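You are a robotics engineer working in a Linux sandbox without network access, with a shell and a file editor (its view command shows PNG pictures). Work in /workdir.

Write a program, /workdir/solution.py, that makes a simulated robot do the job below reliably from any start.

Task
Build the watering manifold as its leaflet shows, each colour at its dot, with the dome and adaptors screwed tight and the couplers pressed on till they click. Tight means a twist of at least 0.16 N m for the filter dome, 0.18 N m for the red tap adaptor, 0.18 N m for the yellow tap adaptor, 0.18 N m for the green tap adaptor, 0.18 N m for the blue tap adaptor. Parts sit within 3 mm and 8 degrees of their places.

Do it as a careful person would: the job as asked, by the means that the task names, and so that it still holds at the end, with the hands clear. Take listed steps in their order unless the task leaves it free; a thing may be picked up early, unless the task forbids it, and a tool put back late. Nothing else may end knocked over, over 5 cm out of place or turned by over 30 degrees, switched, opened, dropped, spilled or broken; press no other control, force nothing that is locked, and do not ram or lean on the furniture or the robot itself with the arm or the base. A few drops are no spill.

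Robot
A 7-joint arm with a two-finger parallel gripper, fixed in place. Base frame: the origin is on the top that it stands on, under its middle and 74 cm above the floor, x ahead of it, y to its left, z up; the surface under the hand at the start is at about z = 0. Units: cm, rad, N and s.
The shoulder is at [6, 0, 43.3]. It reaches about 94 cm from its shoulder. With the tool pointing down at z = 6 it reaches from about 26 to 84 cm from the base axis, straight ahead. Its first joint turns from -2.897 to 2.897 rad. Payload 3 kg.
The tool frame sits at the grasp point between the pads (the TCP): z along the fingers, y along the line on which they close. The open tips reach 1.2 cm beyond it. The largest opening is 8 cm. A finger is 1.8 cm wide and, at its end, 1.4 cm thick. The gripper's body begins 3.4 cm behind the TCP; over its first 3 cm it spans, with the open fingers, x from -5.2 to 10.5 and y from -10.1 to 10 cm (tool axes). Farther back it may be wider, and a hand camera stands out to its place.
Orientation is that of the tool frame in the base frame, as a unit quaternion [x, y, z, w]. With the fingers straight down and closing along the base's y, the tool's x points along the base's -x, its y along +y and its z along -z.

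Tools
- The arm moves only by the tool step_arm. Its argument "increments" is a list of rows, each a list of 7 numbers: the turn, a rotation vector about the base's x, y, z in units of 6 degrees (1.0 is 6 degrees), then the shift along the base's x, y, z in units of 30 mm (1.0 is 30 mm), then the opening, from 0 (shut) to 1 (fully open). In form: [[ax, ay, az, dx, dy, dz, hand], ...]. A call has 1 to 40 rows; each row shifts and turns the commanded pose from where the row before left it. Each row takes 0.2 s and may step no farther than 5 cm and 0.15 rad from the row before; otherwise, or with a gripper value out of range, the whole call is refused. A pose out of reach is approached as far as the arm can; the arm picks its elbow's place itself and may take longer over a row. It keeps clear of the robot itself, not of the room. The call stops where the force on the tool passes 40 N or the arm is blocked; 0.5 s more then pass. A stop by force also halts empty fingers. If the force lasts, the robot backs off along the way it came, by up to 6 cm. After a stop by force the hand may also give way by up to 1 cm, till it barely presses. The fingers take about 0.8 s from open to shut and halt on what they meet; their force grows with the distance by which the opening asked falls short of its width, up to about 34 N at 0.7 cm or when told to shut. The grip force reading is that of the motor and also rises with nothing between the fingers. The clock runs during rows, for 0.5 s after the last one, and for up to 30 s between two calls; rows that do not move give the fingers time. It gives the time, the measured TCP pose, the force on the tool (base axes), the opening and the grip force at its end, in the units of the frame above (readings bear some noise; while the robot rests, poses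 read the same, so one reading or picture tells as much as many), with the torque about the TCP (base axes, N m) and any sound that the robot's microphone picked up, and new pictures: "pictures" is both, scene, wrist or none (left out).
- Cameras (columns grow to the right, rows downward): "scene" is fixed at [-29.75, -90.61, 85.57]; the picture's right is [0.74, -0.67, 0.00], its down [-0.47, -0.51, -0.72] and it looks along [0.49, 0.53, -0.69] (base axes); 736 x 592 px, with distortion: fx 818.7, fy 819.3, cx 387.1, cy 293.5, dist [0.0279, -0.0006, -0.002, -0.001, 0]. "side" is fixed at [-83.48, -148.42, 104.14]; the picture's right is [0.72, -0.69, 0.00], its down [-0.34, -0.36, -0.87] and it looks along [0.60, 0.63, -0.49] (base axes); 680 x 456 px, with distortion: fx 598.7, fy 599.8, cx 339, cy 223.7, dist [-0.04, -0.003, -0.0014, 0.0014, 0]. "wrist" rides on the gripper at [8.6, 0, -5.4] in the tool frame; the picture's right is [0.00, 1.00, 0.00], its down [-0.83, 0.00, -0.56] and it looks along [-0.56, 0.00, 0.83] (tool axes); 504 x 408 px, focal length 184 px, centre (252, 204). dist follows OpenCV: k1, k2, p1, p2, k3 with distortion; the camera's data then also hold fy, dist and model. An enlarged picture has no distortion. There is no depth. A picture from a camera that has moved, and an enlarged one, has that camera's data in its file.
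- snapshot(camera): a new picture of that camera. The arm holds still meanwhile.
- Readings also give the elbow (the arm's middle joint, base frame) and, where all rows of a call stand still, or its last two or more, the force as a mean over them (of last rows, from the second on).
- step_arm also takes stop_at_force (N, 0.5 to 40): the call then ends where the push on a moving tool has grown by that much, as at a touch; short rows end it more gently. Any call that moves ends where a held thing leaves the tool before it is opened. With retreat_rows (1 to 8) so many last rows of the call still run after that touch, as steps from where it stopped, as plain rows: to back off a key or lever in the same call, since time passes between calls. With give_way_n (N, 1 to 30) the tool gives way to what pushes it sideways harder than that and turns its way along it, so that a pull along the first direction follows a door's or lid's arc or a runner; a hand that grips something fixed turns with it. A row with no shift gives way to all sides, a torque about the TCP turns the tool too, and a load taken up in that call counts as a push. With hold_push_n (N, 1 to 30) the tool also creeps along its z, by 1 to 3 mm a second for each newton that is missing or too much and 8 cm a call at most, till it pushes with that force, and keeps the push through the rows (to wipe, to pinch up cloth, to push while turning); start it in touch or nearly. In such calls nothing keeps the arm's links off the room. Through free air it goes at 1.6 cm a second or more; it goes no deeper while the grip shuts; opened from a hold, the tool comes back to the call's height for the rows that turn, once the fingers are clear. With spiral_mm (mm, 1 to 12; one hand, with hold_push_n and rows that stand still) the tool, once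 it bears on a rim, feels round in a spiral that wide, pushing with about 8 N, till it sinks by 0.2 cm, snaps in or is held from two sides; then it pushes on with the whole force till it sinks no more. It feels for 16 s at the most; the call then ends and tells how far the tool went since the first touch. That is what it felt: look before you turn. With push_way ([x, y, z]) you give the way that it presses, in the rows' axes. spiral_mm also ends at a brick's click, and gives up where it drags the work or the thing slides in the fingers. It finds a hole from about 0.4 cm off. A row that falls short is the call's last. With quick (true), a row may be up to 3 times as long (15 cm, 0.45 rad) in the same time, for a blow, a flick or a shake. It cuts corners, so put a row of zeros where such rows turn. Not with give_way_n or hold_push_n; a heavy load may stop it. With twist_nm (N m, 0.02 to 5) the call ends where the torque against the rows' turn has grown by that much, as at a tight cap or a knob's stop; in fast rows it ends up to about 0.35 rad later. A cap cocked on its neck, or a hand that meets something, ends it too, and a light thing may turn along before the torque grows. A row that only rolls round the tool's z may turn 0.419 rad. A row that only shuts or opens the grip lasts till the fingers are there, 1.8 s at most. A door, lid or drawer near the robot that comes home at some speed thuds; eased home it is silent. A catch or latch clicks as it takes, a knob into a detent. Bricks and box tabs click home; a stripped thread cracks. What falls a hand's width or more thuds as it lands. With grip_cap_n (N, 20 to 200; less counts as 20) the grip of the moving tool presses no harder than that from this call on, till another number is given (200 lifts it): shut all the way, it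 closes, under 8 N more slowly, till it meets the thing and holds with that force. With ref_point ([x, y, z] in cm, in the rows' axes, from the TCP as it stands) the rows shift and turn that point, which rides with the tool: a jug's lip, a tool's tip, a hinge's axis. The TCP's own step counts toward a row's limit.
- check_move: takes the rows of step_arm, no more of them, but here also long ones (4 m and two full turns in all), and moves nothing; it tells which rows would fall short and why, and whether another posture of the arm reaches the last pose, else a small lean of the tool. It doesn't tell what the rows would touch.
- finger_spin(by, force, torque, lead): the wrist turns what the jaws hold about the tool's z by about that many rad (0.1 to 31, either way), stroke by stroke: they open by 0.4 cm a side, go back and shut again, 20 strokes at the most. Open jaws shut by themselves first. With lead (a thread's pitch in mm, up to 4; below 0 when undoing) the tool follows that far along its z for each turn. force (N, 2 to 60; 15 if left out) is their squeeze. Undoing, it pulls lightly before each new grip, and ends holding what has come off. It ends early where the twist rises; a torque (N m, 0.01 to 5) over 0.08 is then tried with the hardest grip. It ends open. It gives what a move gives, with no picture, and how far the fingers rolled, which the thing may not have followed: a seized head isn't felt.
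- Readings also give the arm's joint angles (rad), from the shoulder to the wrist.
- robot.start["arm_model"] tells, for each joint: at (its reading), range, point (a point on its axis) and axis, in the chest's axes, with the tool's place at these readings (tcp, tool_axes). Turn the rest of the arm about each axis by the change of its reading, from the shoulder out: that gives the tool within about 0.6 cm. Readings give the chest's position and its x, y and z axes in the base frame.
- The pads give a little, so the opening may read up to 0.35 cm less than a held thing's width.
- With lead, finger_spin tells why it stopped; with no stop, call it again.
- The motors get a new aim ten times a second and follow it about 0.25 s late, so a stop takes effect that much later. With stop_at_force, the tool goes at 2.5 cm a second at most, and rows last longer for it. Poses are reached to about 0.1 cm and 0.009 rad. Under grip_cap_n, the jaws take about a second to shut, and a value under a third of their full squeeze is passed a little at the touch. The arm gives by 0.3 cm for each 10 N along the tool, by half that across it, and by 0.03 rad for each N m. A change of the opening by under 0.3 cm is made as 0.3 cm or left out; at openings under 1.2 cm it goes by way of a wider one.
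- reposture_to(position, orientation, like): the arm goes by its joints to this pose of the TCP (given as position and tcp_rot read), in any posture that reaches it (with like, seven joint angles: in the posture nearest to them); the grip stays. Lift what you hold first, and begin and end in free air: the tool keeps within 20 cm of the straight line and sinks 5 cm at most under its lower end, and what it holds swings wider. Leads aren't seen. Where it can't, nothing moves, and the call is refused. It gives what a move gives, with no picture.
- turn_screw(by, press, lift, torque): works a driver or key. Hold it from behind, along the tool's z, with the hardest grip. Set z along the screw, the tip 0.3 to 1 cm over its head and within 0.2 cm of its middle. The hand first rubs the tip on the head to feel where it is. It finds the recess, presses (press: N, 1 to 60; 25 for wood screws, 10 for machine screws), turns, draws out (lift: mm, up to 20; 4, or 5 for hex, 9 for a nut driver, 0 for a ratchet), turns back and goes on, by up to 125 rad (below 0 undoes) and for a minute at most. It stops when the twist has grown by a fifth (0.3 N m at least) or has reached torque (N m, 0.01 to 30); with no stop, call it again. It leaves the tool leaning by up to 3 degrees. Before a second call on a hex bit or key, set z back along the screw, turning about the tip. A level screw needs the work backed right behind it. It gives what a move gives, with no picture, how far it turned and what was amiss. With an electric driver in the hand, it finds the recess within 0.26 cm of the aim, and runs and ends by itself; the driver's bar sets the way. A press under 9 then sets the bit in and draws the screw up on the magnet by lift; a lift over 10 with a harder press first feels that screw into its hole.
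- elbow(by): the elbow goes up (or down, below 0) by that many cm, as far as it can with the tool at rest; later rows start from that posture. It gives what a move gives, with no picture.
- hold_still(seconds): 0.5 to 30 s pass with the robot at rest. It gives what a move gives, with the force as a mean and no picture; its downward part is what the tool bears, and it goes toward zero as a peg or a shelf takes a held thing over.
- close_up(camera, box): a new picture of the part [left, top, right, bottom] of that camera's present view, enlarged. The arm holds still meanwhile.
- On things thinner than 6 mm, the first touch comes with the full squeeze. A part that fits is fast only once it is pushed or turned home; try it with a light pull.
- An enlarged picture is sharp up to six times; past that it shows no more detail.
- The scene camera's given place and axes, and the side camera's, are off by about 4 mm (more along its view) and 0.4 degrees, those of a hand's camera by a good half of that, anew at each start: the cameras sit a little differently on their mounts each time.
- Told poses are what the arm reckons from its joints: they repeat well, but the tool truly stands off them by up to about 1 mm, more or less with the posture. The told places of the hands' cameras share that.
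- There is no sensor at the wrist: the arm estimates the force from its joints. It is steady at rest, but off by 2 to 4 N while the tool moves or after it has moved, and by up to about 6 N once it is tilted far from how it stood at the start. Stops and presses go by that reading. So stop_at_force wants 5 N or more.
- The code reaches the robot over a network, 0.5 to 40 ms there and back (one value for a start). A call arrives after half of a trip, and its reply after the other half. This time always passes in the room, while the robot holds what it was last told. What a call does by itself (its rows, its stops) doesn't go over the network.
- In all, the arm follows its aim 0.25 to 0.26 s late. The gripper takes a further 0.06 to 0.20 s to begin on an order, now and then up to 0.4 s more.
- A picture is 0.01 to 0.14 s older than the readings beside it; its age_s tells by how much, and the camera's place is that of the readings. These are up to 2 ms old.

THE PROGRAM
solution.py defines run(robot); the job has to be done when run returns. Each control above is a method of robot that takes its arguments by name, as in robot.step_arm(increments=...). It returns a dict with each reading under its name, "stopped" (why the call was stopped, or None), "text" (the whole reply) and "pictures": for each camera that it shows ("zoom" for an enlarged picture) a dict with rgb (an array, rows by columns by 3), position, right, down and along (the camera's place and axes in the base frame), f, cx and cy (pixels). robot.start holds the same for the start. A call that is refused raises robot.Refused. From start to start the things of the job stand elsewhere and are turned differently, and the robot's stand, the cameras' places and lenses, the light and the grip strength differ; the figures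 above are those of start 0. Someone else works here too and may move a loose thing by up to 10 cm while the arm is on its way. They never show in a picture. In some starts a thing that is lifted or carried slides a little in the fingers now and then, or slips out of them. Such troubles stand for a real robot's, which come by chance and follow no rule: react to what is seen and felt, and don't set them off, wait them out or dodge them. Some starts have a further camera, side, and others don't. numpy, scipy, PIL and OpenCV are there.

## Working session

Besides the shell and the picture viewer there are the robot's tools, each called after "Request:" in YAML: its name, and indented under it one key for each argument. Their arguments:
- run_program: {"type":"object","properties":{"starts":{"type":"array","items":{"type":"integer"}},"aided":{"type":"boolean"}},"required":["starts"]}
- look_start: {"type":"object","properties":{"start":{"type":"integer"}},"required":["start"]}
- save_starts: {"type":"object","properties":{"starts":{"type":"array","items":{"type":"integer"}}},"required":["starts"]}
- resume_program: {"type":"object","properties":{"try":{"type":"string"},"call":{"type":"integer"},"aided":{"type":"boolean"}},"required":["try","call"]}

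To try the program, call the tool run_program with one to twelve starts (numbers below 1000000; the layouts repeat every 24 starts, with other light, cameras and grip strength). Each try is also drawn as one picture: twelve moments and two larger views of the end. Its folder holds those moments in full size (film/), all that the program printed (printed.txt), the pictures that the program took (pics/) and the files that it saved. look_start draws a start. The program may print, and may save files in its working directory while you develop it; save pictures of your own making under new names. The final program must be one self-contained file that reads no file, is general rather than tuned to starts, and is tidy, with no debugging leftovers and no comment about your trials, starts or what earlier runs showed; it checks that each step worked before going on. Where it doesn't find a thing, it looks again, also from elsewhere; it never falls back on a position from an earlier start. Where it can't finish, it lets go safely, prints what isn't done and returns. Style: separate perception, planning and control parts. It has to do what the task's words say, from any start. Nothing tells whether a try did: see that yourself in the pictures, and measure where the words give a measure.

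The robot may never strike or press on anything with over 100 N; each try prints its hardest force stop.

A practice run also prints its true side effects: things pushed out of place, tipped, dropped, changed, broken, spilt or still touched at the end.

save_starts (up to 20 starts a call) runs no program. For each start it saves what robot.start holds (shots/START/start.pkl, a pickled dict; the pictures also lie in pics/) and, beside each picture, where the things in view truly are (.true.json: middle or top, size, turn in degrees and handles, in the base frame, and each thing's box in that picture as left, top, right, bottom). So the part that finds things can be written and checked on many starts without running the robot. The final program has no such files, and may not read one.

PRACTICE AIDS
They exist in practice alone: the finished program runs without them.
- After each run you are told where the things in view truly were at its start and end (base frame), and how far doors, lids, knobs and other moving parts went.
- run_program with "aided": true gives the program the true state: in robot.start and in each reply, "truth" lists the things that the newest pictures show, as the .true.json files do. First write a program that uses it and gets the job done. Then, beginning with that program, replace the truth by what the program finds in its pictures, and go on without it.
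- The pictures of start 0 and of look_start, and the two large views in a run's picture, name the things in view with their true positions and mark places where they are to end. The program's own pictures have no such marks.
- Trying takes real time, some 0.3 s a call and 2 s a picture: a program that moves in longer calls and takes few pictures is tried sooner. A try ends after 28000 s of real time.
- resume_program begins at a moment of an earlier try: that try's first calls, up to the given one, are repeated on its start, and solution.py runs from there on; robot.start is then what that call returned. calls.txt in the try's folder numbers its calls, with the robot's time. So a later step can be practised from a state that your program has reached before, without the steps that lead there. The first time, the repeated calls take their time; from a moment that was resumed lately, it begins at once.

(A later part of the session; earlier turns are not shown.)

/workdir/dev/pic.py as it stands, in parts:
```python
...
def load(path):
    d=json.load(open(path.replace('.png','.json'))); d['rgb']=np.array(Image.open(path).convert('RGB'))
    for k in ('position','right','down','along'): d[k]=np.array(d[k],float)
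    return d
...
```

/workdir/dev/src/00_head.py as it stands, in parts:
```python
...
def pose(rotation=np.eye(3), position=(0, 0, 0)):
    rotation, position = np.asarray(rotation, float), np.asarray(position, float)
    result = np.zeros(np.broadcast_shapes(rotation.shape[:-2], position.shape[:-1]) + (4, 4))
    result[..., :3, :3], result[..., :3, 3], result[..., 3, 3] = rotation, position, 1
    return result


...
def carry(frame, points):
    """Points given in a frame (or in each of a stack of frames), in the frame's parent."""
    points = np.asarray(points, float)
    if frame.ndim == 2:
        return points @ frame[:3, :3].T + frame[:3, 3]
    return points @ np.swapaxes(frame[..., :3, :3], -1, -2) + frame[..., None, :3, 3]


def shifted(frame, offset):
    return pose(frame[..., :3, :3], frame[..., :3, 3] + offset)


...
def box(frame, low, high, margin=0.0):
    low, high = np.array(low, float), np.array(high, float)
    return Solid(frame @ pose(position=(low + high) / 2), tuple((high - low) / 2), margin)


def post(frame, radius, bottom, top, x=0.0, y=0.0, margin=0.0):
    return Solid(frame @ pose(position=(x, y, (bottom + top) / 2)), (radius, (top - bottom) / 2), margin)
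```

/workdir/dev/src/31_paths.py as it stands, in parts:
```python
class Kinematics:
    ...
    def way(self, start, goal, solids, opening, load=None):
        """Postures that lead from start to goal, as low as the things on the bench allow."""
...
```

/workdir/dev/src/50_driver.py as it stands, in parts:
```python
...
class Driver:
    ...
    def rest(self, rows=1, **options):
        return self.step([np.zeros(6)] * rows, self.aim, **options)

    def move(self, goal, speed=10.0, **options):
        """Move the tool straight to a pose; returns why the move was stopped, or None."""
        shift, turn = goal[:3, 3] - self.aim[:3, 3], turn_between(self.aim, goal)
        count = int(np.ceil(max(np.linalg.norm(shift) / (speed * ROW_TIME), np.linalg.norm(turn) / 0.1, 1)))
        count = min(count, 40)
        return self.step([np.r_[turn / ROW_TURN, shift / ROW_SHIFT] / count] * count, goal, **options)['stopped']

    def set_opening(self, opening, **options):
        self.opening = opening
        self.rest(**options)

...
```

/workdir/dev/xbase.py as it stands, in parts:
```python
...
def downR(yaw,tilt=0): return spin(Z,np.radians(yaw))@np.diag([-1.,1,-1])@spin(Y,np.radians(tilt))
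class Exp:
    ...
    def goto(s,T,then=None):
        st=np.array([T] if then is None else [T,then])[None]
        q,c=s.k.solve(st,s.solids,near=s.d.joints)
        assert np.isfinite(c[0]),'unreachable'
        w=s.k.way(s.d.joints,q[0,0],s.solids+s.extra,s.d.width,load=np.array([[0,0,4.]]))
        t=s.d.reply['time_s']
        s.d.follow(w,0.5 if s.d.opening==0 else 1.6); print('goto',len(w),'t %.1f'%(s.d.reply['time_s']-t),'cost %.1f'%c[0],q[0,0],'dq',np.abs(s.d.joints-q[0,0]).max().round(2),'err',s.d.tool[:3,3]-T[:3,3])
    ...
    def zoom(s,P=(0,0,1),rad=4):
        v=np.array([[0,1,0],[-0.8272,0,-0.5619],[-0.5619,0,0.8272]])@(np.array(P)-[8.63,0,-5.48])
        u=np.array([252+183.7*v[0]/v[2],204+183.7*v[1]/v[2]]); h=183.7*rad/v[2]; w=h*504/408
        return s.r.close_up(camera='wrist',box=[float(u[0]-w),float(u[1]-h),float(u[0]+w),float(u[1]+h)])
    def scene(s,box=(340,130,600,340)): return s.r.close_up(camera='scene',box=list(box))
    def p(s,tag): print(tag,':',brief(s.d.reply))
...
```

```bash
cd /workdir; cat dev/src/31_paths.py dev/src/50_driver.py dev/xbase.py dev/e3.py dev/mk.sh dev/last.sh dev/pic.py
```

```text
class Kinematics:
    """Chooses postures for tool poses and finds free ways between postures."""

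    LIMIT_MARGIN = 0.07
    ARM_MARGIN = 1.0

    def __init__(self, arm_model):
        self.low, self.high = np.array(arm_model['range'], float).T

    def strain(self, joints):
        """How awkward a posture is; infinite beyond the joints' ends."""
        room = np.minimum(joints - self.low, self.high - joints) - self.LIMIT_MARGIN
        cost = (np.sum(np.square(np.maximum(0.35 - room, 0) / 0.28), axis=-1)
                + 0.25 * joints[..., 2] ** 2 + 0.3 * joints[..., 4] ** 2
                + 6 * np.maximum(-0.45 - joints[..., 1], 0) + 2 * np.maximum(0.9 - joints[..., 3], 0))
        with np.errstate(invalid='ignore'):
            return np.where((room > 0).all(axis=-1) & (joints[..., 3] > 0.62), cost, np.inf)

    def solve(self, strokes, solids, near=None, pull=0.15):
        """The best posture along each stroke of tool poses (n, k, 4, 4), and its cost."""
        count, length = strokes.shape[:2]
        rolls = np.arange(self.low[6], self.high[6], 0.06)
        joints = postures(strokes.reshape(-1, 4, 4), rolls).reshape(count, length, -1, 7).swapaxes(1, 2)
        cost = self.strain(joints).max(axis=2)
        if length > 1:
            cost = cost + 3 * np.maximum(np.abs(np.diff(joints, axis=2)).max(axis=(2, 3)) - 0.35, 0)
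        if near is not None:
            cost = cost + pull * np.linalg.norm(joints[:, :, 0] - near, axis=-1)
        cost = np.nan_to_num(cost, nan=np.inf, posinf=np.inf)
        best, best_cost = np.zeros((count, length, 7)), np.full(count, np.inf)
        for choice in np.argsort(cost, axis=1).T[:24:2]:
            unsolved = np.flatnonzero(np.isinf(best_cost) & np.isfinite(cost[np.arange(count), choice]))
            if not len(unsolved):
                break
            tried = joints[unsolved, choice[unsolved]]
            free = arm_clearance(tried.reshape(-1, 7), solids).reshape(-1, length).min(axis=1) > self.ARM_MARGIN
            best[unsolved[free]] = tried[free]
            best_cost[unsolved[free]] = cost[unsolved[free], choice[unsolved[free]]]
        return best, best_cost

    def leg_is_free(self, start, goal, solids, opening, load):
        """Whether the straight way between two postures keeps clear, easing off near its ends."""
        count = int(np.abs(goal - start).max() / 0.03) + 3
        joints = np.linspace(start, goal, count)
        tools = tool_pose(joints)
        gaps = [(hand_clearance(tools, opening, solids), 2.0), (arm_clearance(joints, solids), 1.5)]
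        if load is not None:
            gaps.append((clearance(carry(tools, load), solids + STAND + TRUNK), 2.0))
        places = tools[:, :3, 3]
        from_start, to_goal = (np.linalg.norm(places - end, axis=1) for end in places[[0, -1]])
        for gap, wanted in gaps:
            eased = np.minimum(gap[0] - 0.25 + 0.15 * from_start, gap[-1] - 0.25 + 0.15 * to_goal)
            if (gap < np.minimum(wanted, eased)).any():
                return False
        return True

    def raised(self, joints, height, solids, inward=0.0):
        """A posture near the given one with the tool at a height, and drawn in towards the shoulder."""
        tool = tool_pose(joints)
        outward = (tool[:3, 3] - SHOULDER) * (1, 1, 0)
        radius = np.linalg.norm(outward)
        goal = shifted(tool, max(height - tool[2, 3], 0) * Z + inward * (38 - radius) * unit(outward))
        found, cost = self.solve(goal[None, None], solids, near=joints, pull=3.0)
        return found[0, 0] if np.isfinite(cost[0]) else None

    def way(self, start, goal, solids, opening, load=None):
        """Postures that lead from start to goal, as low as the things on the bench allow."""
        def free(a, b):
            return self.leg_is_free(a, b, solids, opening, load)

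        if free(start, goal):
            return [goal]
        for inward, height in product((0.0, 0.5, 1.0), (12, 16, 21, 27, 34, 42)):
            ends = [self.raised(end, height, solids, inward) for end in (start, goal)]
            if any(end is None or hand_clearance(tool_pose(end)[None], opening, solids)[0] < 1.0 for end in ends):
                continue
            if not (free(start, ends[0]) and free(ends[1], goal)):
                continue
            if free(ends[0], goal):
                return [ends[0], goal]
            if free(start, ends[1]):
                return [ends[1], goal]
            if free(*ends):
                return ends + [goal]
            middle = self.raised((ends[0] + ends[1]) / 2, height, solids, inward)
            if middle is not None and free(ends[0], middle) and free(middle, ends[1]):
                return [ends[0], middle, ends[1], goal]
        return None


# ======================================================================================
# Control
# ======================================================================================

ROW_TIME = 0.2
ROW_SHIFT = 3.0
ROW_TURN = np.radians(6)


class Driver:
    """Moves the arm and the fingers, and keeps the newest readings."""

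    def __init__(self, robot):
        self.robot = robot
        self.note(robot.start)
        self.opening = self.width

    def note(self, reply, aim=None):
        """Take in a reply; `aim` is the commanded pose, from which the next rows count."""
        self.reply = reply
        self.tool = pose(Rotation.from_quat(reply['tcp_rot']).as_matrix(), reply['position'])
        self.joints = np.array(reply['joint angles'], float)
        self.force = np.array(reply.get('mean force', reply['force']), float)
        self.width = float(reply['width'])
        self.aim = aim if aim is not None and not reply['stopped'] and self.is_at(aim, 0.25) else self.tool
        return reply

    def is_at(self, goal, tolerance):
        return (np.linalg.norm(goal[:3, 3] - self.tool[:3, 3]) < tolerance
                and np.linalg.norm(turn_between(self.tool, goal)) < tolerance / 12)

    def step(self, rows, aim=None, **options):
        hand = float(np.clip(self.opening / FULL_OPENING, 0, 1))
        increments = [[*map(float, row), hand] for row in rows]
        return self.note(self.robot.step_arm(increments=increments, **options), aim)

    def rest(self, rows=1, **options):
        return self.step([np.zeros(6)] * rows, self.aim, **options)

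    def move(self, goal, speed=10.0, **options):
        """Move the tool straight to a pose; returns why the move was stopped, or None."""
        shift, turn = goal[:3, 3] - self.aim[:3, 3], turn_between(self.aim, goal)
        count = int(np.ceil(max(np.linalg.norm(shift) / (speed * ROW_TIME), np.linalg.norm(turn) / 0.1, 1)))
        count = min(count, 40)
        return self.step([np.r_[turn / ROW_TURN, shift / ROW_SHIFT] / count] * count, goal, **options)['stopped']

    def set_opening(self, opening, **options):
        self.opening = opening
        self.rest(**options)

    def follow(self, way, longest_leg=1.6):
        """Go through postures, in legs short enough to stay close to the checked way."""
        for goal in way:
            legs = int(np.abs(goal - self.joints).max() / longest_leg) + 1
            for joints in np.linspace(self.joints, goal, legs + 1)[1:]:
                self.go_by_joints(joints)

    def go_by_joints(self, joints):
        tool = tool_pose(joints)
        try:
            self.note(self.robot.reposture_to(
                position=tool[:3, 3].tolist(), like=joints.tolist(),
                orientation=Rotation.from_matrix(tool[:3, :3]).as_quat().tolist()), tool)
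        except self.robot.Refused:
            leg = np.abs(joints - self.joints).max()
            if leg > 0.2:
                return self.follow([joints], 0.6 * leg)
            self.move(tool)
        if self.reply['stopped']:
            raise Trouble(f"the arm was stopped on its way: {self.reply['stopped']}")


import pickle
np.set_printoptions(precision=2, suppress=True, linewidth=160)
def brief(d):
    skip=('elbow','chest','joints allow','tcp_rot','joint angles')
    return '; '.join(l for l in d['text'].split('\n') if not l.startswith(skip))
def downR(yaw,tilt=0): return spin(Z,np.radians(yaw))@np.diag([-1.,1,-1])@spin(Y,np.radians(tilt))
class Exp:
    def __init__(s,robot):
        s.r=robot; s.d=Driver(robot); s.k=Kinematics({'range':[[-2.86234, 2.86234], [-1.72788, 1.72788], [-2.86234, 2.86234], [0.10472, 3.03687], [-2.86234, 2.86234], [-0.57596, 3.12414], [-3.64774, 2.07694]]})
        s.M=flat_pose(39.43,-32.34,np.radians(-86))
        s.solids=[box(pose(),(-200,-200,-50),(200,200,0)),box(pose(),(68,-200,0),(200,200,200)),box(pose(spin(Y,0.47),(48.3,-34.8,0)),(0,-21,0),(10,21,30)),box(s.M,(-18,-5.5,0),(18,5.5,7.5))]
        s.extra=[box(s.M,(-18,-2.5,0),(18,2.5,14)),box(pose(),(0,-80,0),(60,20,6))]
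    def goto(s,T,then=None):
        st=np.array([T] if then is None else [T,then])[None]
        q,c=s.k.solve(st,s.solids,near=s.d.joints)
        assert np.isfinite(c[0]),'unreachable'
        w=s.k.way(s.d.joints,q[0,0],s.solids+s.extra,s.d.width,load=np.array([[0,0,4.]]))
        t=s.d.reply['time_s']
        s.d.follow(w,0.5 if s.d.opening==0 else 1.6); print('goto',len(w),'t %.1f'%(s.d.reply['time_s']-t),'cost %.1f'%c[0],q[0,0],'dq',np.abs(s.d.joints-q[0,0]).max().round(2),'err',s.d.tool[:3,3]-T[:3,3])
    def truth(s,*names):
        r=s.r.snapshot(camera='scene')
        out=[t for t in r['truth'] if any(n in t['name'] for n in names)]
        for t in out: print('   TRUTH',{k:t[k] for k in t if k not in('size','box')})
        return out
    def zoom(s,P=(0,0,1),rad=4):
        v=np.array([[0,1,0],[-0.8272,0,-0.5619],[-0.5619,0,0.8272]])@(np.array(P)-[8.63,0,-5.48])
        u=np.array([252+183.7*v[0]/v[2],204+183.7*v[1]/v[2]]); h=183.7*rad/v[2]; w=h*504/408
        return s.r.close_up(camera='wrist',box=[float(u[0]-w),float(u[1]-h),float(u[0]+w),float(u[1]+h)])
    def scene(s,box=(340,130,600,340)): return s.r.close_up(camera='scene',box=list(box))
    def p(s,tag): print(tag,':',brief(s.d.reply))
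    def pick(s,T,opening,back=7,cap=200):
        pre=T@pose(position=(0,0,-back))
        s.goto(pre,T); s.d.set_opening(opening); s.d.move(T,speed=5); s.p('at grasp'); s.d.set_opening(0,grip_cap_n=cap); s.p('shut')
        s.d.move(shifted(s.d.tool,9*Z)); s.p('lifted')
def run(robot):
    e=Exp(robot); d=e.d
    H=carry(e.M,[-13.5,0,0]); O=[carry(e.M,[-6+6.5*k,0,0]) for k in range(4)]
    # screen
    e.pick(pose(downR(0),(25.7,-15.6,5.2)),4.5,cap=20); e.zoom((0,0,2))
    e.goto(pose(downR(0),H+14*Z)); d.rest(2); e.p('above')
    d.move(pose(downR(0),H+7.5*Z),speed=2,stop_at_force=6); e.p('down'); d.rest(2); e.p('rest'); e.truth('screen','manifold'); e.zoom((0,0,2))
    d.set_opening(4.0); d.move(shifted(d.tool,8*Z)); e.truth('screen','manifold')
    # insert
    e.pick(pose(downR(0),(26.9,-32.4,2.7)),3.5); e.zoom((0,0,1),2.5)
    e.goto(pose(downR(0),O[1]+12*Z)); d.rest(2); e.p('above')
    d.move(pose(downR(0),O[1]+7.5*Z),speed=2,stop_at_force=6); e.p('down'); d.rest(2); e.p('rest'); e.truth('insert'); e.zoom((0,0,1),2.5)
    d.set_opening(3.0); d.move(shifted(d.tool,8*Z)); e.truth('insert'); e.scene()
    # dome
    a=np.array([np.cos(np.radians(-158)),np.sin(np.radians(-158)),0]); P=axis_pose(np.array([47.3,-5.7,2.4])-3.2*a,a)
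    c=carry(P,[0,0,4.0])
    for tilt in (50,-38):
        z=-np.cos(np.radians(tilt))*Z-abs(np.sin(np.radians(tilt)))*a
        for y in (np.cross(Z,a),-np.cross(Z,a)):
            R=np.column_stack([np.cross(y,z),y,z])
            if (R[2,0]>0)==(tilt>0): T=pose(R,c-0.3*z); print(tilt,hand_clearance(T[None],7,e.solids),e.k.solve(T[None,None],e.solids)); 
            if (R[2,0]>0)==(tilt>0) and tilt==-38: G=T
    e.pick(G,7); e.zoom((0,0,0),5); e.truth('dome')
    g=inverse(P)@G
    Ts=np.array([flat_pose(36,-12,np.radians(y))@g for y in range(0,360,15)])
    q,c=e.k.solve(Ts[:,None],e.solids,near=d.joints); c[hand_clearance(Ts,7,e.solids)<0.3]=np.inf; print(c)
    T=Ts[np.argmin(c)]
    e.goto(shifted(T,5*Z),T); d.move(shifted(T,-0.5*Z),speed=2,stop_at_force=5); e.p('set'); print(T[:3,3]); e.truth('dome')
    d.set_opening(7); d.move(d.tool@pose(position=(0,0,-8))); e.truth('dome'); e.scene()
#!/bin/bash
cd /workdir/dev; cat src/00_head.py src/30_arm.py src/31_paths.py src/50_driver.py xbase.py $1 > ../solution.py
#!/bin/bash
D=$(ls -d /workdir/runs/* | tail -1); echo $D; cut -c1-${1:-400} $D/printed.txt
import json, numpy as np, cv2
from PIL import Image
def load(path):
    d=json.load(open(path.replace('.png','.json'))); d['rgb']=np.array(Image.open(path).convert('RGB'))
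    for k in ('position','right','down','along'): d[k]=np.array(d[k],float)
    return d
def proj(d,P):
    v=(np.asarray(P,float)-d['position'])@np.column_stack([d['right'],d['down'],d['along']])
    x=v[...,0]/v[...,2]; y=v[...,1]/v[...,2]
    if 'dist' in d:
        k1,k2,p1,p2,k3=d['dist']; r2=x*x+y*y; s=1+k1*r2+k2*r2*r2+k3*r2**3
        x,y=x*s+2*p1*x*y+p2*(r2+2*x*x), y*s+p1*(r2+2*y*y)+2*p2*x*y
    return np.stack([d['cx']+d['f']*x,d['cy']+d.get('fy',d['f'])*y],-1)
def ray(d,uv):
    uv=np.asarray(uv,float)
    x=(uv[...,0]-d['cx'])/d['f']; y=(uv[...,1]-d['cy'])/d.get('fy',d['f'])
    return x[...,None]*d['right']+y[...,None]*d['down']+d['along']
def hit(d,uv,z=0):
    r=ray(d,uv); return d['position']+r*((z-d['position'][2])/r[...,2])[...,None]
def rectify(d,O,U,V,ur,vr,s=30,grid=1):
    u=np.arange(ur[0],ur[1],1/s); v=np.arange(vr[0],vr[1],1/s)
    P=np.asarray(O)+u[None,:,None]*np.asarray(U)+v[:,None,None]*np.asarray(V)
    m=proj(d,P).astype(np.float32)
    im=cv2.remap(d['rgb'],m[...,0]-.5,m[...,1]-.5,cv2.INTER_LINEAR)
    if grid:
        ov=im.copy()
        for a in range(int(np.ceil(ur[0])),int(ur[1])+1):
            if a%grid==0:
                x=int(round((a-ur[0])*s)); cv2.line(ov,(x,0),(x,9999),(0,255,255) if a%(5*grid) else (255,0,0),1); cv2.putText(im,str(a),(x+2,12),0,.4,(255,255,0));cv2.putText(ov,str(a),(x+2,12),0,.4,(255,255,0))
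        for a in range(int(np.ceil(vr[0])),int(vr[1])+1):
            if a%grid==0:
                x=int(round((a-vr[0])*s)); cv2.line(ov,(0,x),(9999,x),(0,255,255) if a%(5*grid) else (255,0,0),1); cv2.putText(im,str(a),(2,x-2),0,.4,(255,255,0));cv2.putText(ov,str(a),(2,x-2),0,.4,(255,255,0))
        im=cv2.addWeighted(im,.6,ov,.4,0)
    return im
```

```bash
cd /workdir; ls runs; ls runs/009_start0 runs/009_start0/pics; cat runs/009_start0/calls.txt | cut -c1-200; cut -c1-420 runs/009_start0/printed.txt; cat shots/0/pics/000_scene.true.json | python3 -c "
import json,sys
for t in json.load(sys.stdin): print(t)" | cut -c1-330
```

```text
002_start0
004_start0
005_start0
006_start0
007_start0
008_start0
009_start0
runs/009_start0:
calls.txt
film
film.png
pics
printed.txt
solution.py

runs/009_start0/pics:
000_scene.json
000_scene.png
000_side.json
000_side.png
000_wrist.json
000_wrist.png
010_zoom.json
010_zoom.png
022_scene.json
022_scene.png
023_zoom.json
023_zoom.png
026_scene.json
026_scene.png
036_zoom.json
036_zoom.png
042_scene.json
042_scene.png
043_zoom.json
043_zoom.png
046_scene.json
046_scene.png
047_zoom.json
047_zoom.png
057_zoom.json
057_zoom.png
058_scene.json
058_scene.png
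1 2.8 s reposture_to
2 5.1 s reposture_to
3 7.6 s reposture_to
4 8.8 s step_arm
5 10.7 s step_arm
6 12.2 s step_arm
7 13.7 s step_arm
8 13.7 s close_up
9 15.3 s reposture_to
10 16.7 s reposture_to
11 18.1 s reposture_to
12 19.5 s reposture_to
13 20.9 s reposture_to
14 22.4 s reposture_to
15 23.3 s step_arm
16 25.6 s step_arm
17 26.5 s step_arm
18 26.5 s snapshot
19 26.6 s close_up
20 27.5 s step_arm
21 28.9 s step_arm
22 28.9 s snapshot
23 30.7 s reposture_to
24 33.8 s reposture_to
25 35.2 s reposture_to
26 36.1 s step_arm
27 38.3 s step_arm
28 39.6 s step_arm
29 41.1 s step_arm
30 41.1 s close_up
31 43.0 s reposture_to
32 44.7 s step_arm
33 47.0 s step_arm
34 48.0 s step_arm
35 48.0 s snapshot
36 48.0 s close_up
37 48.9 s step_arm
38 50.5 s step_arm
39 50.5 s snapshot
40 50.5 s close_up
41 53.0 s reposture_to
42 55.1 s reposture_to
43 56.7 s reposture_to
44 57.8 s step_arm
45 59.9 s step_arm
46 61.5 s step_arm
47 63.0 s step_arm
48 63.1 s close_up
49 63.1 s snapshot
goto 2 t 7.6 cost 2.4 [-0.6   0.37 -0.28  2.67 -2.42 -0.15  1.57] dq 0.16 err [-0.06  0.   -0.01]
at grasp : time_s: 10.7; position: [25.73, -15.63, 5.14]; force: [-1.5, 0.5, 0.3]; wrist_torque: [-0.12, -0.17, 0.14]; width: 4.5; grasp_force: 0.1
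shut : time_s: 12.2; position: [25.72, -15.61, 5.24]; force: [-1.3, 0.9, 0.4]; mean force: [-1.22, 0.75, 0.9]; wrist_torque: [-0.18, -0.24, 0.03]; width: 2.51; grasp_force: 20.1
lifted : time_s: 13.7; position: [25.73, -15.58, 14.35]; force: [-0.8, 0.5, 0.0]; wrist_torque: [-0.02, -0.04, -0.1]; width: 2.51; grasp_force: 20.7
goto 2 t 8.7 cost 0.7 [-0.91  0.27  0.26  2.74 -0.49  0.15 -0.17] dq 0.03 err [-0.05 -0.04  0.  ]
above : time_s: 23.3; position: [38.46, -18.91, 14.01]; force: [-1.4, 0.6, 0.0]; mean force: [-1.36, 0.6, -0.05]; wrist_torque: [-0.09, -0.15, 0.09]; width: 2.51; grasp_force: 20.3
down : time_s: 25.6; position: [38.47, -18.92, 11.24]; force: [-1.1, 0.8, 1.5]; wrist_torque: [-0.03, 0.04, 0.19]; width: 2.51; grasp_force: 20.3; stopped in row 9: the force on the tool changed by as much as was asked; the commanded pose now lies on the row's line, as far along as the tool got
rest : time_s: 26.5; position: [38.47, -18.91, 11.24]; force: [-0.9, 1.0, 0.9]; mean force: [-0.85, 0.93, 0.94]; wrist_torque: [-0.07, 0.03, 0.19]; width: 2.51; grasp_force: 20.9
   TRUTH {'name': 'watering manifold', 'centre': [39.4, -32.4, 3.8], 'yaw': -86.0, 'tilt': 0, 'foot_top_z': [0.0, 7.5]}
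   TRUTH {'name': 'filter screen', 'centre': [38.4, -18.9, 9.0], 'yaw': 24.0, 'tilt': 0, 'foot_top_z': [6.0, 12.0]}
   TRUTH {'name': 'watering manifold', 'centre': [39.4, -32.4, 3.8], 'yaw': -86.0, 'tilt': 0, 'foot_top_z': [0.0, 7.5]}
   TRUTH {'name': 'filter screen', 'centre': [38.4, -18.9, 9.0], 'yaw': 24.0, 'tilt': 0, 'foot_top_z': [6.0, 12.0]}
goto 3 t 6.3 cost 0.2 [-1.06  0.43  0.01  2.69 -0.22  0.03 -0.83] dq 0.0 err [-0.02  0.01 -0.02]
at grasp : time_s: 38.3; position: [26.91, -32.38, 2.62]; force: [-1.0, 0.3, 0.6]; wrist_torque: [-0.01, -0.04, 0.11]; width: 3.5; grasp_force: 0.0
shut : time_s: 39.6; position: [26.91, -32.38, 2.62]; force: [-0.8, 0.3, 0.7]; mean force: [-0.85, 0.22, 0.76]; wrist_torque: [-0.02, -0.03, 0.1]; width: 2.03; grasp_force: 33.8
lifted : time_s: 41.1; position: [26.92, -32.35, 11.57]; force: [-1.6, 1.4, -1.6]; wrist_torque: [-0.1, -0.13, -0.12]; width: 2.03; grasp_force: 34.1
goto 1 t 1.9 cost 0.1 [-0.84  0.45  0.05  2.46 -0.09  0.23 -0.71] dq 0.0 err [-0.04 -0.05  0.02]
above : time_s: 44.7; position: [39.47, -32.84, 12.01]; force: [-1.3, 0.6, -0.9]; mean force: [-1.35, 0.87, -0.85]; wrist_torque: [-0.19, -0.09, 0.0]; width: 2.03; grasp_force: 34.4
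down : time_s: 47.0; position: [39.51, -32.91, 9.34]; force: [0.1, -1.0, -1.6]; wrist_torque: [-0.11, -0.13, 0.07]; width: 2.03; grasp_force: 34.4; stopped in row 9: the force on the tool changed by as much as was asked; the commanded pose now lies on the row's line, as far along as the tool got
rest : time_s: 48.0; position: [39.51, -32.91, 9.34]; force: [0.4, -1.3, -2.1]; mean force: [0.36, -1.2, -2.06]; wrist_torque: [-0.09, -0.11, 0.06]; width: 2.03; grasp_force: 33.9
   TRUTH {'name': 'flow insert', 'centre': [39.4, -32.9, 8.0], 'yaw': 56.0, 'tilt': 2, 'foot_top_z': [6.7, 9.3]}
   TRUTH {'name': 'flow insert', 'centre': [21.5, -39.1, 1.3], 'yaw': 56.0, 'tilt': 0, 'foot_top_z': [0.0, 2.5]}
   TRUTH {'name': 'flow insert', 'centre': [24.3, -46.5, 1.3], 'yaw': 107.0, 'tilt': 0, 'foot_top_z': [0.0, 2.5]}
   TRUTH {'name': 'flow insert', 'centre': [42.0, -67.6, 1.3], 'yaw': -173.0, 'tilt': 0, 'foot_top_z': [0.0, 2.5]}
   TRUTH {'name': 'flow insert', 'centre': [39.4, -32.9, 8.0], 'yaw': 56.0, 'tilt': 2, 'foot_top_z': [6.7, 9.3]}
   TRUTH {'name': 'flow insert', 'centre': [21.5, -39.1, 1.3], 'yaw': 56.0, 'tilt': 0, 'foot_top_z': [0.0, 2.5]}
   TRUTH {'name': 'flow insert', 'centre': [24.3, -46.5, 1.3], 'yaw': 107.0, 'tilt': 0, 'foot_top_z': [0.0, 2.5]}
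   TRUTH {'name': 'flow insert', 'centre': [42.0, -67.6, 1.3], 'yaw': -173.0, 'tilt': 0, 'foot_top_z': [0.0, 2.5]}
50 [-1.58] (array([[[-0.55,  0.74,  0.17,  2.47,  2.45,  0.84, -0.17]]]), array([1.81]))
-38 [-0.13] (array([[[-0.01,  0.69, -0.17,  2.44,  2.5 ,  0.72, -2.99]]]), array([1.92]))
goto 2 t 6.2 cost 2.4 [-0.07  0.48 -0.19  2.63  2.4   0.68 -2.99] dq 0.01 err [ 0.02 -0.02 -0.  ]
at grasp : time_s: 59.9; position: [46.36, -6.05, 2.62]; force: [-0.8, 0.9, 0.1]; wrist_torque: [-0.11, -0.07, 0.14]; width: 7.05; grasp_force: 0.1
shut : time_s: 61.5; position: [46.39, -6.07, 2.62]; force: [-0.5, 1.0, 0.0]; mean force: [-0.78, 0.9, 0.17]; wrist_torque: [-0.09, -0.06, 0.13]; width: 4.73; grasp_force: 34.1
lifted : time_s: 63.0; position: [46.34, -6.1, 11.7]; force: [0.4, 1.2, -2.0]; wrist_torque: [0.01, -0.07, -0.04]; width: 4.73; grasp_force: 33.7
   TRUTH {'name': 'filter dome', 'centre': [47.3, -5.7, 11.5], 'yaw': -18.0, 'tilt': 90, 'foot_top_z': [9.0, 13.9]}
[ inf  inf  inf  inf  inf  inf  inf  inf  inf  inf  inf  inf  inf  inf  inf  inf  inf  inf 0.68 0.97  inf  inf  inf  inf]
Traceback (most recent call last):
  File "solution.py", line 471, in run
    e.goto(shifted(T,5*Z),T); d.move(shifted(T,-0.5*Z),speed=2,stop_at_force=5); e.p('set'); print(T[:3,3]); e.truth('dome')
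    ~~~~~~^^^^^^^^^^^^^^^^^^
  File "solution.py", line 428, in goto
    s.d.follow(w,0.5 if s.d.opening==0 else 1.6); print('goto',len(w),'t %.1f'%(s.d.reply['time_s']-t),'cost %.1f'%c[0],q[0,0],'dq',np.abs(s.d.joints-q[0,0]).max().round(2),'err',s.d.tool[:3,3]-T[:3,3])
    ~~~~~~~~~~^^^^^^^^^^^^^^^^^^^^^^^^^^^^^^^^^^
  File "solution.py", line 390, in follow
    for goal in way:
                ^^^
TypeError: 'NoneType' object is not iterable
time_s
things
```

View /workdir/start0/pics/000_scene.png

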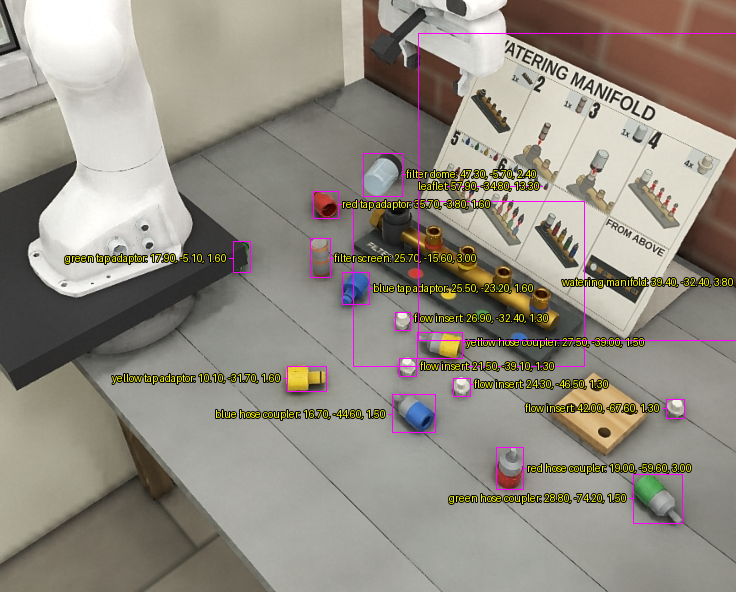

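```bash
cd /workdir; cat dev/montage.py; P=runs/009_start0/pics; python3 dev/montage.py dev/m1.png 2 700 $P/023_zoom.png $P/043_zoom.png $P/047_zoom.png $P/057_zoom.png; python3 -c "
import json
d=json.load(open('shots/0/pics/000_scene.true.json'))
for t in d['things']: print(t)
print([k for k in d])" | cut -c1-330
```

```text
import sys
from PIL import Image
def montage(paths, out, cols=2, w=None):
    ims=[Image.open(p).convert('RGB') for p in paths]
    if w: ims=[i.resize((w,int(i.height*w/i.width)), Image.LANCZOS) for i in ims]
    W=max(i.width for i in ims); H=max(i.height for i in ims)
    rows=(len(ims)+cols-1)//cols
    m=Image.new('RGB',(W*cols,H*rows))
    for k,i in enumerate(ims): m.paste(i,((k%cols)*W,(k//cols)*H))
    m.save(out)
if __name__=='__main__':
    montage(sys.argv[4:], sys.argv[1], int(sys.argv[2]), int(sys.argv[3]) or None)
{'name': 'watering manifold', 'centre': [39.4, -32.4, 3.8], 'size': [36.0, 11.0, 7.5], 'yaw': -86.0, 'tilt': 0, 'foot_top_z': [0.0, 7.5], 'box': [353, 201, 584, 366]}
{'name': 'filter screen', 'centre': [25.7, -15.6, 3.0], 'size': [2.5, 2.5, 6.0], 'yaw': 25.0, 'tilt': 0, 'foot_top_z': [0.0, 6.0], 'box': [310, 238, 330, 277]}
{'name': 'flow insert', 'centre': [26.9, -32.4, 1.3], 'size': [2.2, 2.2, 2.5], 'yaw': 58.0, 'tilt': 0, 'foot_top_z': [0.0, 2.5], 'box': [395, 312, 410, 330]}
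{'name': 'flow insert', 'centre': [21.5, -39.1, 1.3], 'size': [2.2, 2.2, 2.5], 'yaw': 56.0, 'tilt': 0, 'foot_top_z': [0.0, 2.5], 'box': [399, 358, 416, 376]}
{'name': 'flow insert', 'centre': [24.3, -46.5, 1.3], 'size': [2.2, 2.2, 2.5], 'yaw': 107.0, 'tilt': 0, 'foot_top_z': [0.0, 2.5], 'box': [453, 378, 470, 396]}
{'name': 'flow insert', 'centre': [42.0, -67.6, 1.3], 'size': [2.2, 2.2, 2.5], 'yaw': -173.0, 'tilt': 0, 'foot_top_z': [0.0, 2.5], 'box': [666, 399, 684, 418]}
{'name': 'filter dome', 'centre': [47.3, -5.7, 2.4], 'size': [4.8, 4.8, 6.4], 'yaw': -158.0, 'tilt': 90, 'foot_top_z': [0.0, 4.8], 'box': [363, 153, 402, 196]}
{'name': 'red tap adaptor', 'centre': [35.7, -3.8, 1.6], 'size': [3.2, 3.2, 5.0], 'yaw': 82.0, 'tilt': 90, 'foot_top_z': [0.0, 3.2], 'box': [313, 191, 338, 218]}
{'name': 'red hose coupler', 'centre': [19.0, -59.6, 3.0], 'size': [3.0, 3.0, 6.0], 'yaw': 155.0, 'tilt': 0, 'foot_top_z': [0.0, 6.0], 'box': [496, 447, 523, 489]}
{'name': 'yellow tap adaptor', 'centre': [10.1, -31.7, 1.6], 'size': [3.2, 3.2, 5.0], 'yaw': -35.0, 'tilt': 90, 'foot_top_z': [0.0, 3.2], 'box': [287, 366, 326, 391]}
{'name': 'yellow hose coupler', 'centre': [27.5, -39.0, 1.5], 'size': [3.0, 3.0, 6.0], 'yaw': 120.0, 'tilt': 90, 'foot_top_z': [0.0, 3.0], 'box': [417, 332, 462, 358]}
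{'name': 'green tap adaptor', 'centre': [17.9, -5.1, 1.6], 'size': [3.2, 3.2, 5.0], 'yaw': 34.0, 'tilt': 90, 'foot_top_z': [0.0, 3.2], 'box': [233, 241, 250, 272]}
{'name': 'green hose coupler', 'centre': [28.8, -74.2, 1.5], 'size': [3.0, 3.0, 6.0], 'yaw': -102.0, 'tilt': 90, 'foot_top_z': [0.0, 3.0], 'box': [633, 474, 682, 523]}
{'name': 'blue tap adaptor', 'centre': [25.5, -23.2, 1.6], 'size': [3.2, 3.2, 5.0], 'yaw': -151.0, 'tilt': 90, 'foot_top_z': [0.0, 3.2], 'box': [342, 272, 369, 304]}
{'name': 'blue hose coupler', 'centre': [16.7, -44.6, 1.5], 'size': [3.0, 3.0, 6.0], 'yaw': 91.0, 'tilt': 90, 'foot_top_z': [0.0, 3.0], 'box': [392, 394, 435, 432]}
{'name': 'leaflet', 'centre': [57.9, -34.8, 13.3], 'size': [42.0, 19.3, 26.5], 'yaw': -90.0, 'tilt': 0, 'foot_top_z': [0.0, 26.5], 'box': [418, 33, 740, 340]}
['time_s', 'things']
```

View /workdir/dev/m1.png

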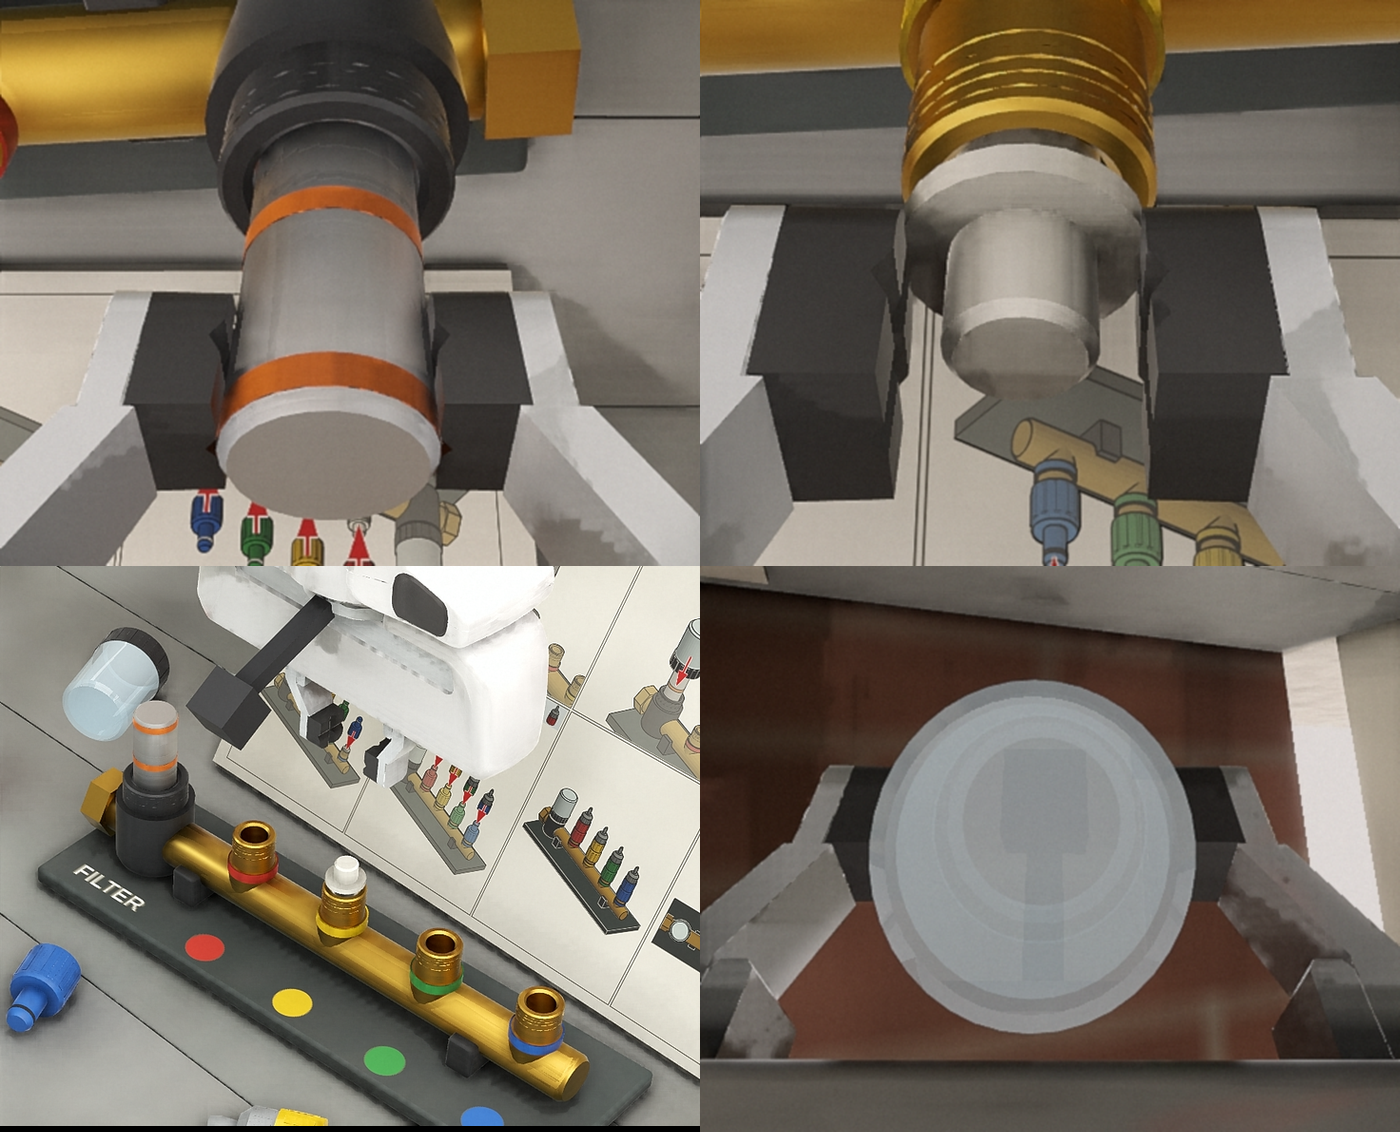

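```bash
cd /workdir/dev; python3 - <<'E'
s=open('xbase.py').read()
s=s.replace("s.extra=[box(s.M,(-18,-2.5,0),(18,2.5,14)),box(pose(),(0,-80,0),(60,20,6))]","s.extra=[box(s.M,(-16,-2,0),(16,2,12.5)),post(pose(),1.5,0,6,19,-59.6),box(pose(),(5,-80,0),(48,5,3.0))]")
s=s.replace("        t=s.d.reply['time_s']\n","        if w is None: print('NO WAY'); w=s.k.way(s.d.joints,q[0,0],s.solids,s.d.width)\n        t=s.d.reply['time_s']\n")
open('xbase.py','w').write(s)
E
cat > e5.py <<'E'
def run(robot):
    e=Exp(robot); d=e.d; d.opening=0
    H=carry(e.M,[-13.5,0,0]); O=[carry(e.M,[-6+6.5*k,0,0]) for k in range(4)]
    for f in (8,12,18,25):
        d.move(shifted(d.aim,-1.0*Z),speed=1,stop_at_force=f); e.p('down%d'%f); d.rest(2); e.p('rest'); r=[t for t in e.r.snapshot(camera='wrist')['truth'] if 'insert' in t['name'] and t['centre'][2]>3]; print(r)
    e.zoom((0,0,1),2.5)
    d.set_opening(3.0); d.move(shifted(d.tool,8*Z)); print([t for t in e.r.snapshot(camera='scene')['truth'] if t['centre'][2]>3.5])
    # push the screen with shut fingers
    d.set_opening(0)
    e.goto(pose(downR(0),H+16*Z))
    for f in (6,12,20):
        d.move(shifted(d.aim,-4.0*Z),speed=1,stop_at_force=f); e.p('down%d'%f); d.rest(2); e.p('rest'); r=[t for t in e.r.snapshot(camera='wrist')['truth'] if 'screen' in t['name']]; print(r)
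    d.move(shifted(d.tool,8*Z)); e.scene()
E
./mk.sh e5.py
```

```text
(no output)
```

Request:
resume_program:
  try: "009_start0"
  call: 34
  aided: true

```text
start 0: the program ran to its end; ended at 74 s after 30 calls; force stops 1, the hardest at 40 N; side effects: none; picture: runs/010_start0/film.png
truly, at the start (base frame, cm): watering manifold middle [39.4, -32.4, 3.8], turned -86.0 degrees; filter screen middle [25.7, -15.6, 3.0], turned 25.0 degrees; flow insert middle [26.9, -32.4, 1.3], turned 58.0 degrees; flow insert middle [21.5, -39.1, 1.3], turned 56.0 degrees; flow insert middle [24.3, -46.5, 1.3], turned 107.0 degrees; flow insert middle [42.0, -67.6, 1.3], turned -173.0 degrees; filter dome middle [47.3, -5.7, 2.4], turned -158.0 degrees; red tap adaptor middle [35.7, -3.8, 1.6], turned 82.0 degrees; red hose coupler middle [19.0, -59.6, 3.0], turned 155.0 degrees; yellow tap adaptor middle [10.1, -31.7, 1.6], turned -35.0 degrees; yellow hose coupler middle [27.5, -39.0, 1.5], turned 120.0 degrees; green tap adaptor middle [17.9, -5.1, 1.6], turned 34.0 degrees; green hose coupler middle [28.8, -74.2, 1.5], turned -102.0 degrees; blue tap adaptor middle [25.5, -23.2, 1.6], turned -151.0 degrees; blue hose coupler middle [16.7, -44.6, 1.5], turned 91.0 degrees; leaflet middle [57.9, -34.8, 13.3], turned -90.0 degrees
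truly, at the end (base frame, cm): watering manifold middle [39.4, -32.4, 3.8], turned -86.0 degrees; filter screen middle [38.4, -18.9, 9.0], turned 24.0 degrees; flow insert middle [39.5, -32.9, 7.6], turned 56.0 degrees; flow insert middle [21.5, -39.1, 1.3], turned 56.0 degrees; flow insert middle [24.3, -46.5, 1.3], turned 107.0 degrees; flow insert middle [42.0, -67.6, 1.3], turned -173.0 degrees; filter dome middle [47.3, -5.7, 2.4], turned -158.0 degrees; red tap adaptor middle [35.7, -3.8, 1.6], turned 82.0 degrees; red hose coupler middle [19.0, -59.6, 3.0], turned 155.0 degrees; yellow tap adaptor middle [10.1, -31.7, 1.6], turned -35.0 degrees; yellow hose coupler middle [27.5, -39.0, 1.5], turned 120.0 degrees; green tap adaptor middle [17.9, -5.1, 1.6], turned 34.0 degrees; green hose coupler middle [28.8, -74.2, 1.5], turned -102.0 degrees; blue tap adaptor middle [25.5, -23.2, 1.6], turned -151.0 degrees; blue hose coupler middle [16.7, -44.6, 1.5], turned 91.0 degrees; leaflet middle [57.9, -34.8, 13.3], turned -90.0 degrees
 [39.4, -32.4, 3.8], 'size': [36.0, 11.0, 7.5], 'yaw': -86.0, 'tilt': 0, 'foot_top_z': [0.0, 7.5]}, {'name': 'filter screen', 'centre': [38.4, -18.9, 9.0], 'size': [2.5, 2.5, 6.0], 'yaw': 24.0, 'tilt': 0, 'foot_top_z': [6.0, 12.0]}, {'name': 'flow insert', 'centre': [39.5, -32.9, 7.6], 'size': [2.2, 2.2, 2.5], 'yaw': 56.0, 'tilt': 0, 'foot_top_z': [6.3, 8.8]}, {'name': 'leaflet', 'centre': [57.9, -34.8, 13.3], 'size': [42.0, 19.3, 26.5], 'yaw': -90.0, 'tilt': 0, 'foot_top_z': [0.0, 26.5]}]
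goto 2 t 2.4 cost 0.4 [-0.63  0.18  0.08  2.78 -0.08  0.18 -0.47] dq 0.03 err [ 0.01  0.03 -0.03]
down6 : time_s: 67.5; position: [38.47, -18.85, 13.22]; force: [-1.2, 1.2, 0.4]; wrist_torque: [-0.08, -0.15, 0.25]; width: 0.0; grasp_force: 24.1; stopped in row 16: the force on the tool changed by as much as was asked; the commanded pose now lies on the row's line, as far along as the tool got
rest : time_s: 68.4; position: [38.47, -18.86, 13.22]; force: [-1.2, 1.3, 0.2]; mean force: [-1.16, 1.36, 0.31]; wrist_torque: [-0.08, -0.14, 0.23]; width: 0.0; grasp_force: 24.1
[{'name': 'filter screen', 'centre': [38.4, -18.9, 9.0], 'size': [2.5, 2.5, 6.0], 'yaw': 24.0, 'tilt': 0, 'foot_top_z': [6.0, 12.0]}]
down12 : time_s: 69.7; position: [38.49, -18.87, 13.22]; force: [-1.5, 0.8, 0.7]; wrist_torque: [-0.1, -0.03, 0.08]; width: 0.0; grasp_force: 23.6; stopped in row 4: the force on the tool changed by as much as was asked; the commanded pose now lies on the row's line, as far along as the tool got
rest : time_s: 70.6; position: [38.49, -18.86, 13.23]; force: [-1.6, 0.9, -0.1]; mean force: [-1.52, 0.92, 0.12]; wrist_torque: [-0.08, -0.06, 0.09]; width: 0.0; grasp_force: 23.9
[{'name': 'filter screen', 'centre': [38.4, -18.9, 9.0], 'size': [2.5, 2.5, 6.0], 'yaw': 25.0, 'tilt': 0, 'foot_top_z': [6.0, 12.0]}]
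down20 : time_s: 72.0; position: [38.51, -18.89, 13.23]; force: [-1.4, 1.3, 0.1]; wrist_torque: [0.01, -0.05, 0.04]; width: 0.0; grasp_force: 0.0; stops so far: 1, the hardest at 40 N; stopped in row 5: the force on the tool passed its limit at 40 N (the readings are from after the stop); the commanded pose is now the measured one
rest : time_s: 72.9; position: [38.51, -18.89, 13.23]; force: [-1.4, 1.5, -0.2]; mean force: [-1.42, 1.38, -0.06]; wrist_torque: [-0.01, -0.05, 0.05]; width: 0.0; grasp_force: 0.1; stops so far: 1, the hardest at 40 N
[{'name': 'filter screen', 'centre': [38.4, -18.9, 9.0], 'size': [2.5, 2.5, 6.0], 'yaw': 24.0, 'tilt': 0, 'foot_top_z': [6.0, 12.0]}]
```

```bash
cd /workdir; dev/last.sh 330 | head -14
```

```text
/workdir/runs/010_start0
down8 : time_s: 49.2; position: [39.49, -32.9, 9.31]; force: [-1.0, 0.0, 0.1]; wrist_torque: [-0.08, -0.1, 0.1]; width: 2.03; grasp_force: 33.8; stopped in row 4: the force on the tool changed by as much as was asked; the commanded pose now lies on the row's line, as far along as the tool got
rest : time_s: 50.1; position: [39.49, -32.91, 9.31]; force: [-1.0, 0.3, -0.2]; mean force: [-1.14, 0.25, -0.18]; wrist_torque: [-0.05, -0.07, 0.08]; width: 2.03; grasp_force: 34.3
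[{'name': 'flow insert', 'centre': [39.4, -32.9, 8.0], 'size': [2.2, 2.2, 2.5], 'yaw': 56.0, 'tilt': 2, 'foot_top_z': [6.7, 9.3]}]
down12 : time_s: 51.5; position: [39.51, -32.9, 9.2]; force: [-0.7, 0.4, 0.1]; wrist_torque: [-0.07, -0.12, 0.1]; width: 2.03; grasp_force: 33.9; stopped in row 4: the force on the tool changed by as much as was asked; the commanded pose now lies on the row's line, as far along as the tool got
rest : time_s: 52.4; position: [39.51, -32.9, 9.2]; force: [1.0, -1.1, -0.4]; mean force: [0.55, -0.78, -0.28]; wrist_torque: [-0.07, -0.13, 0.11]; width: 2.03; grasp_force: 34.2
[{'name': 'flow insert', 'centre': [39.4, -32.9, 7.9], 'size': [2.2, 2.2, 2.5], 'yaw': 56.0, 'tilt': 1, 'foot_top_z': [6.6, 9.2]}]
down18 : time_s: 54.1; position: [39.56, -32.94, 8.99]; force: [1.1, -1.3, -1.0]; wrist_torque: [-0.12, -0.07, 0.12]; width: 2.03; grasp_force: 33.7; stopped in row 5: the force on the tool changed by as much as was asked; the commanded pose now lies on the row's line, as far along as the tool got
rest : time_s: 55.0; position: [39.56, -32.94, 8.99]; force: [1.0, -1.3, -1.3]; mean force: [1.19, -1.32, -1.49]; wrist_torque: [-0.09, -0.06, 0.15]; width: 2.03; grasp_force: 34.3
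[{'name': 'flow insert', 'centre': [39.5, -32.9, 7.7], 'size': [2.2, 2.2, 2.5], 'yaw': 56.0, 'tilt': 0, 'foot_top_z': [6.4, 8.9]}]
down25 : time_s: 56.6; position: [39.57, -32.93, 8.85]; force: [-4.8, 4.2, 20.4]; wrist_torque: [0.09, 0.03, 0.18]; width: 2.03; grasp_force: 33.5
rest : time_s: 57.5; position: [39.57, -32.93, 8.85]; force: [-5.0, 4.1, 20.6]; mean force: [-4.96, 4.18, 20.59]; wrist_torque: [0.02, 0.02, 0.18]; width: 2.03; grasp_force: 33.8
[{'name': 'flow insert', 'centre': [39.5, -32.9, 7.6], 'size': [2.2, 2.2, 2.5], 'yaw': 56.0, 'tilt': 0, 'foot_top_z': [6.3, 8.8]}]
[{'name': 'watering manifold', 'centre': [39.4, -32.4, 3.8], 'size': [36.0, 11.0, 7.5], 'yaw': -86.0, 'tilt': 0, 'foot_top_z': [0.0, 7.5]}, {'name': 'filter screen', 'centre': [38.4, -18.9, 9.0], 'size': [2.5, 2.5, 6.0], 'yaw': 24.0, 'tilt': 0, 'foot_top_z': [6.0, 12.0]}, {'name': 'flow insert', 'centre': [39.5, -32.9, 7.6], 'si
```

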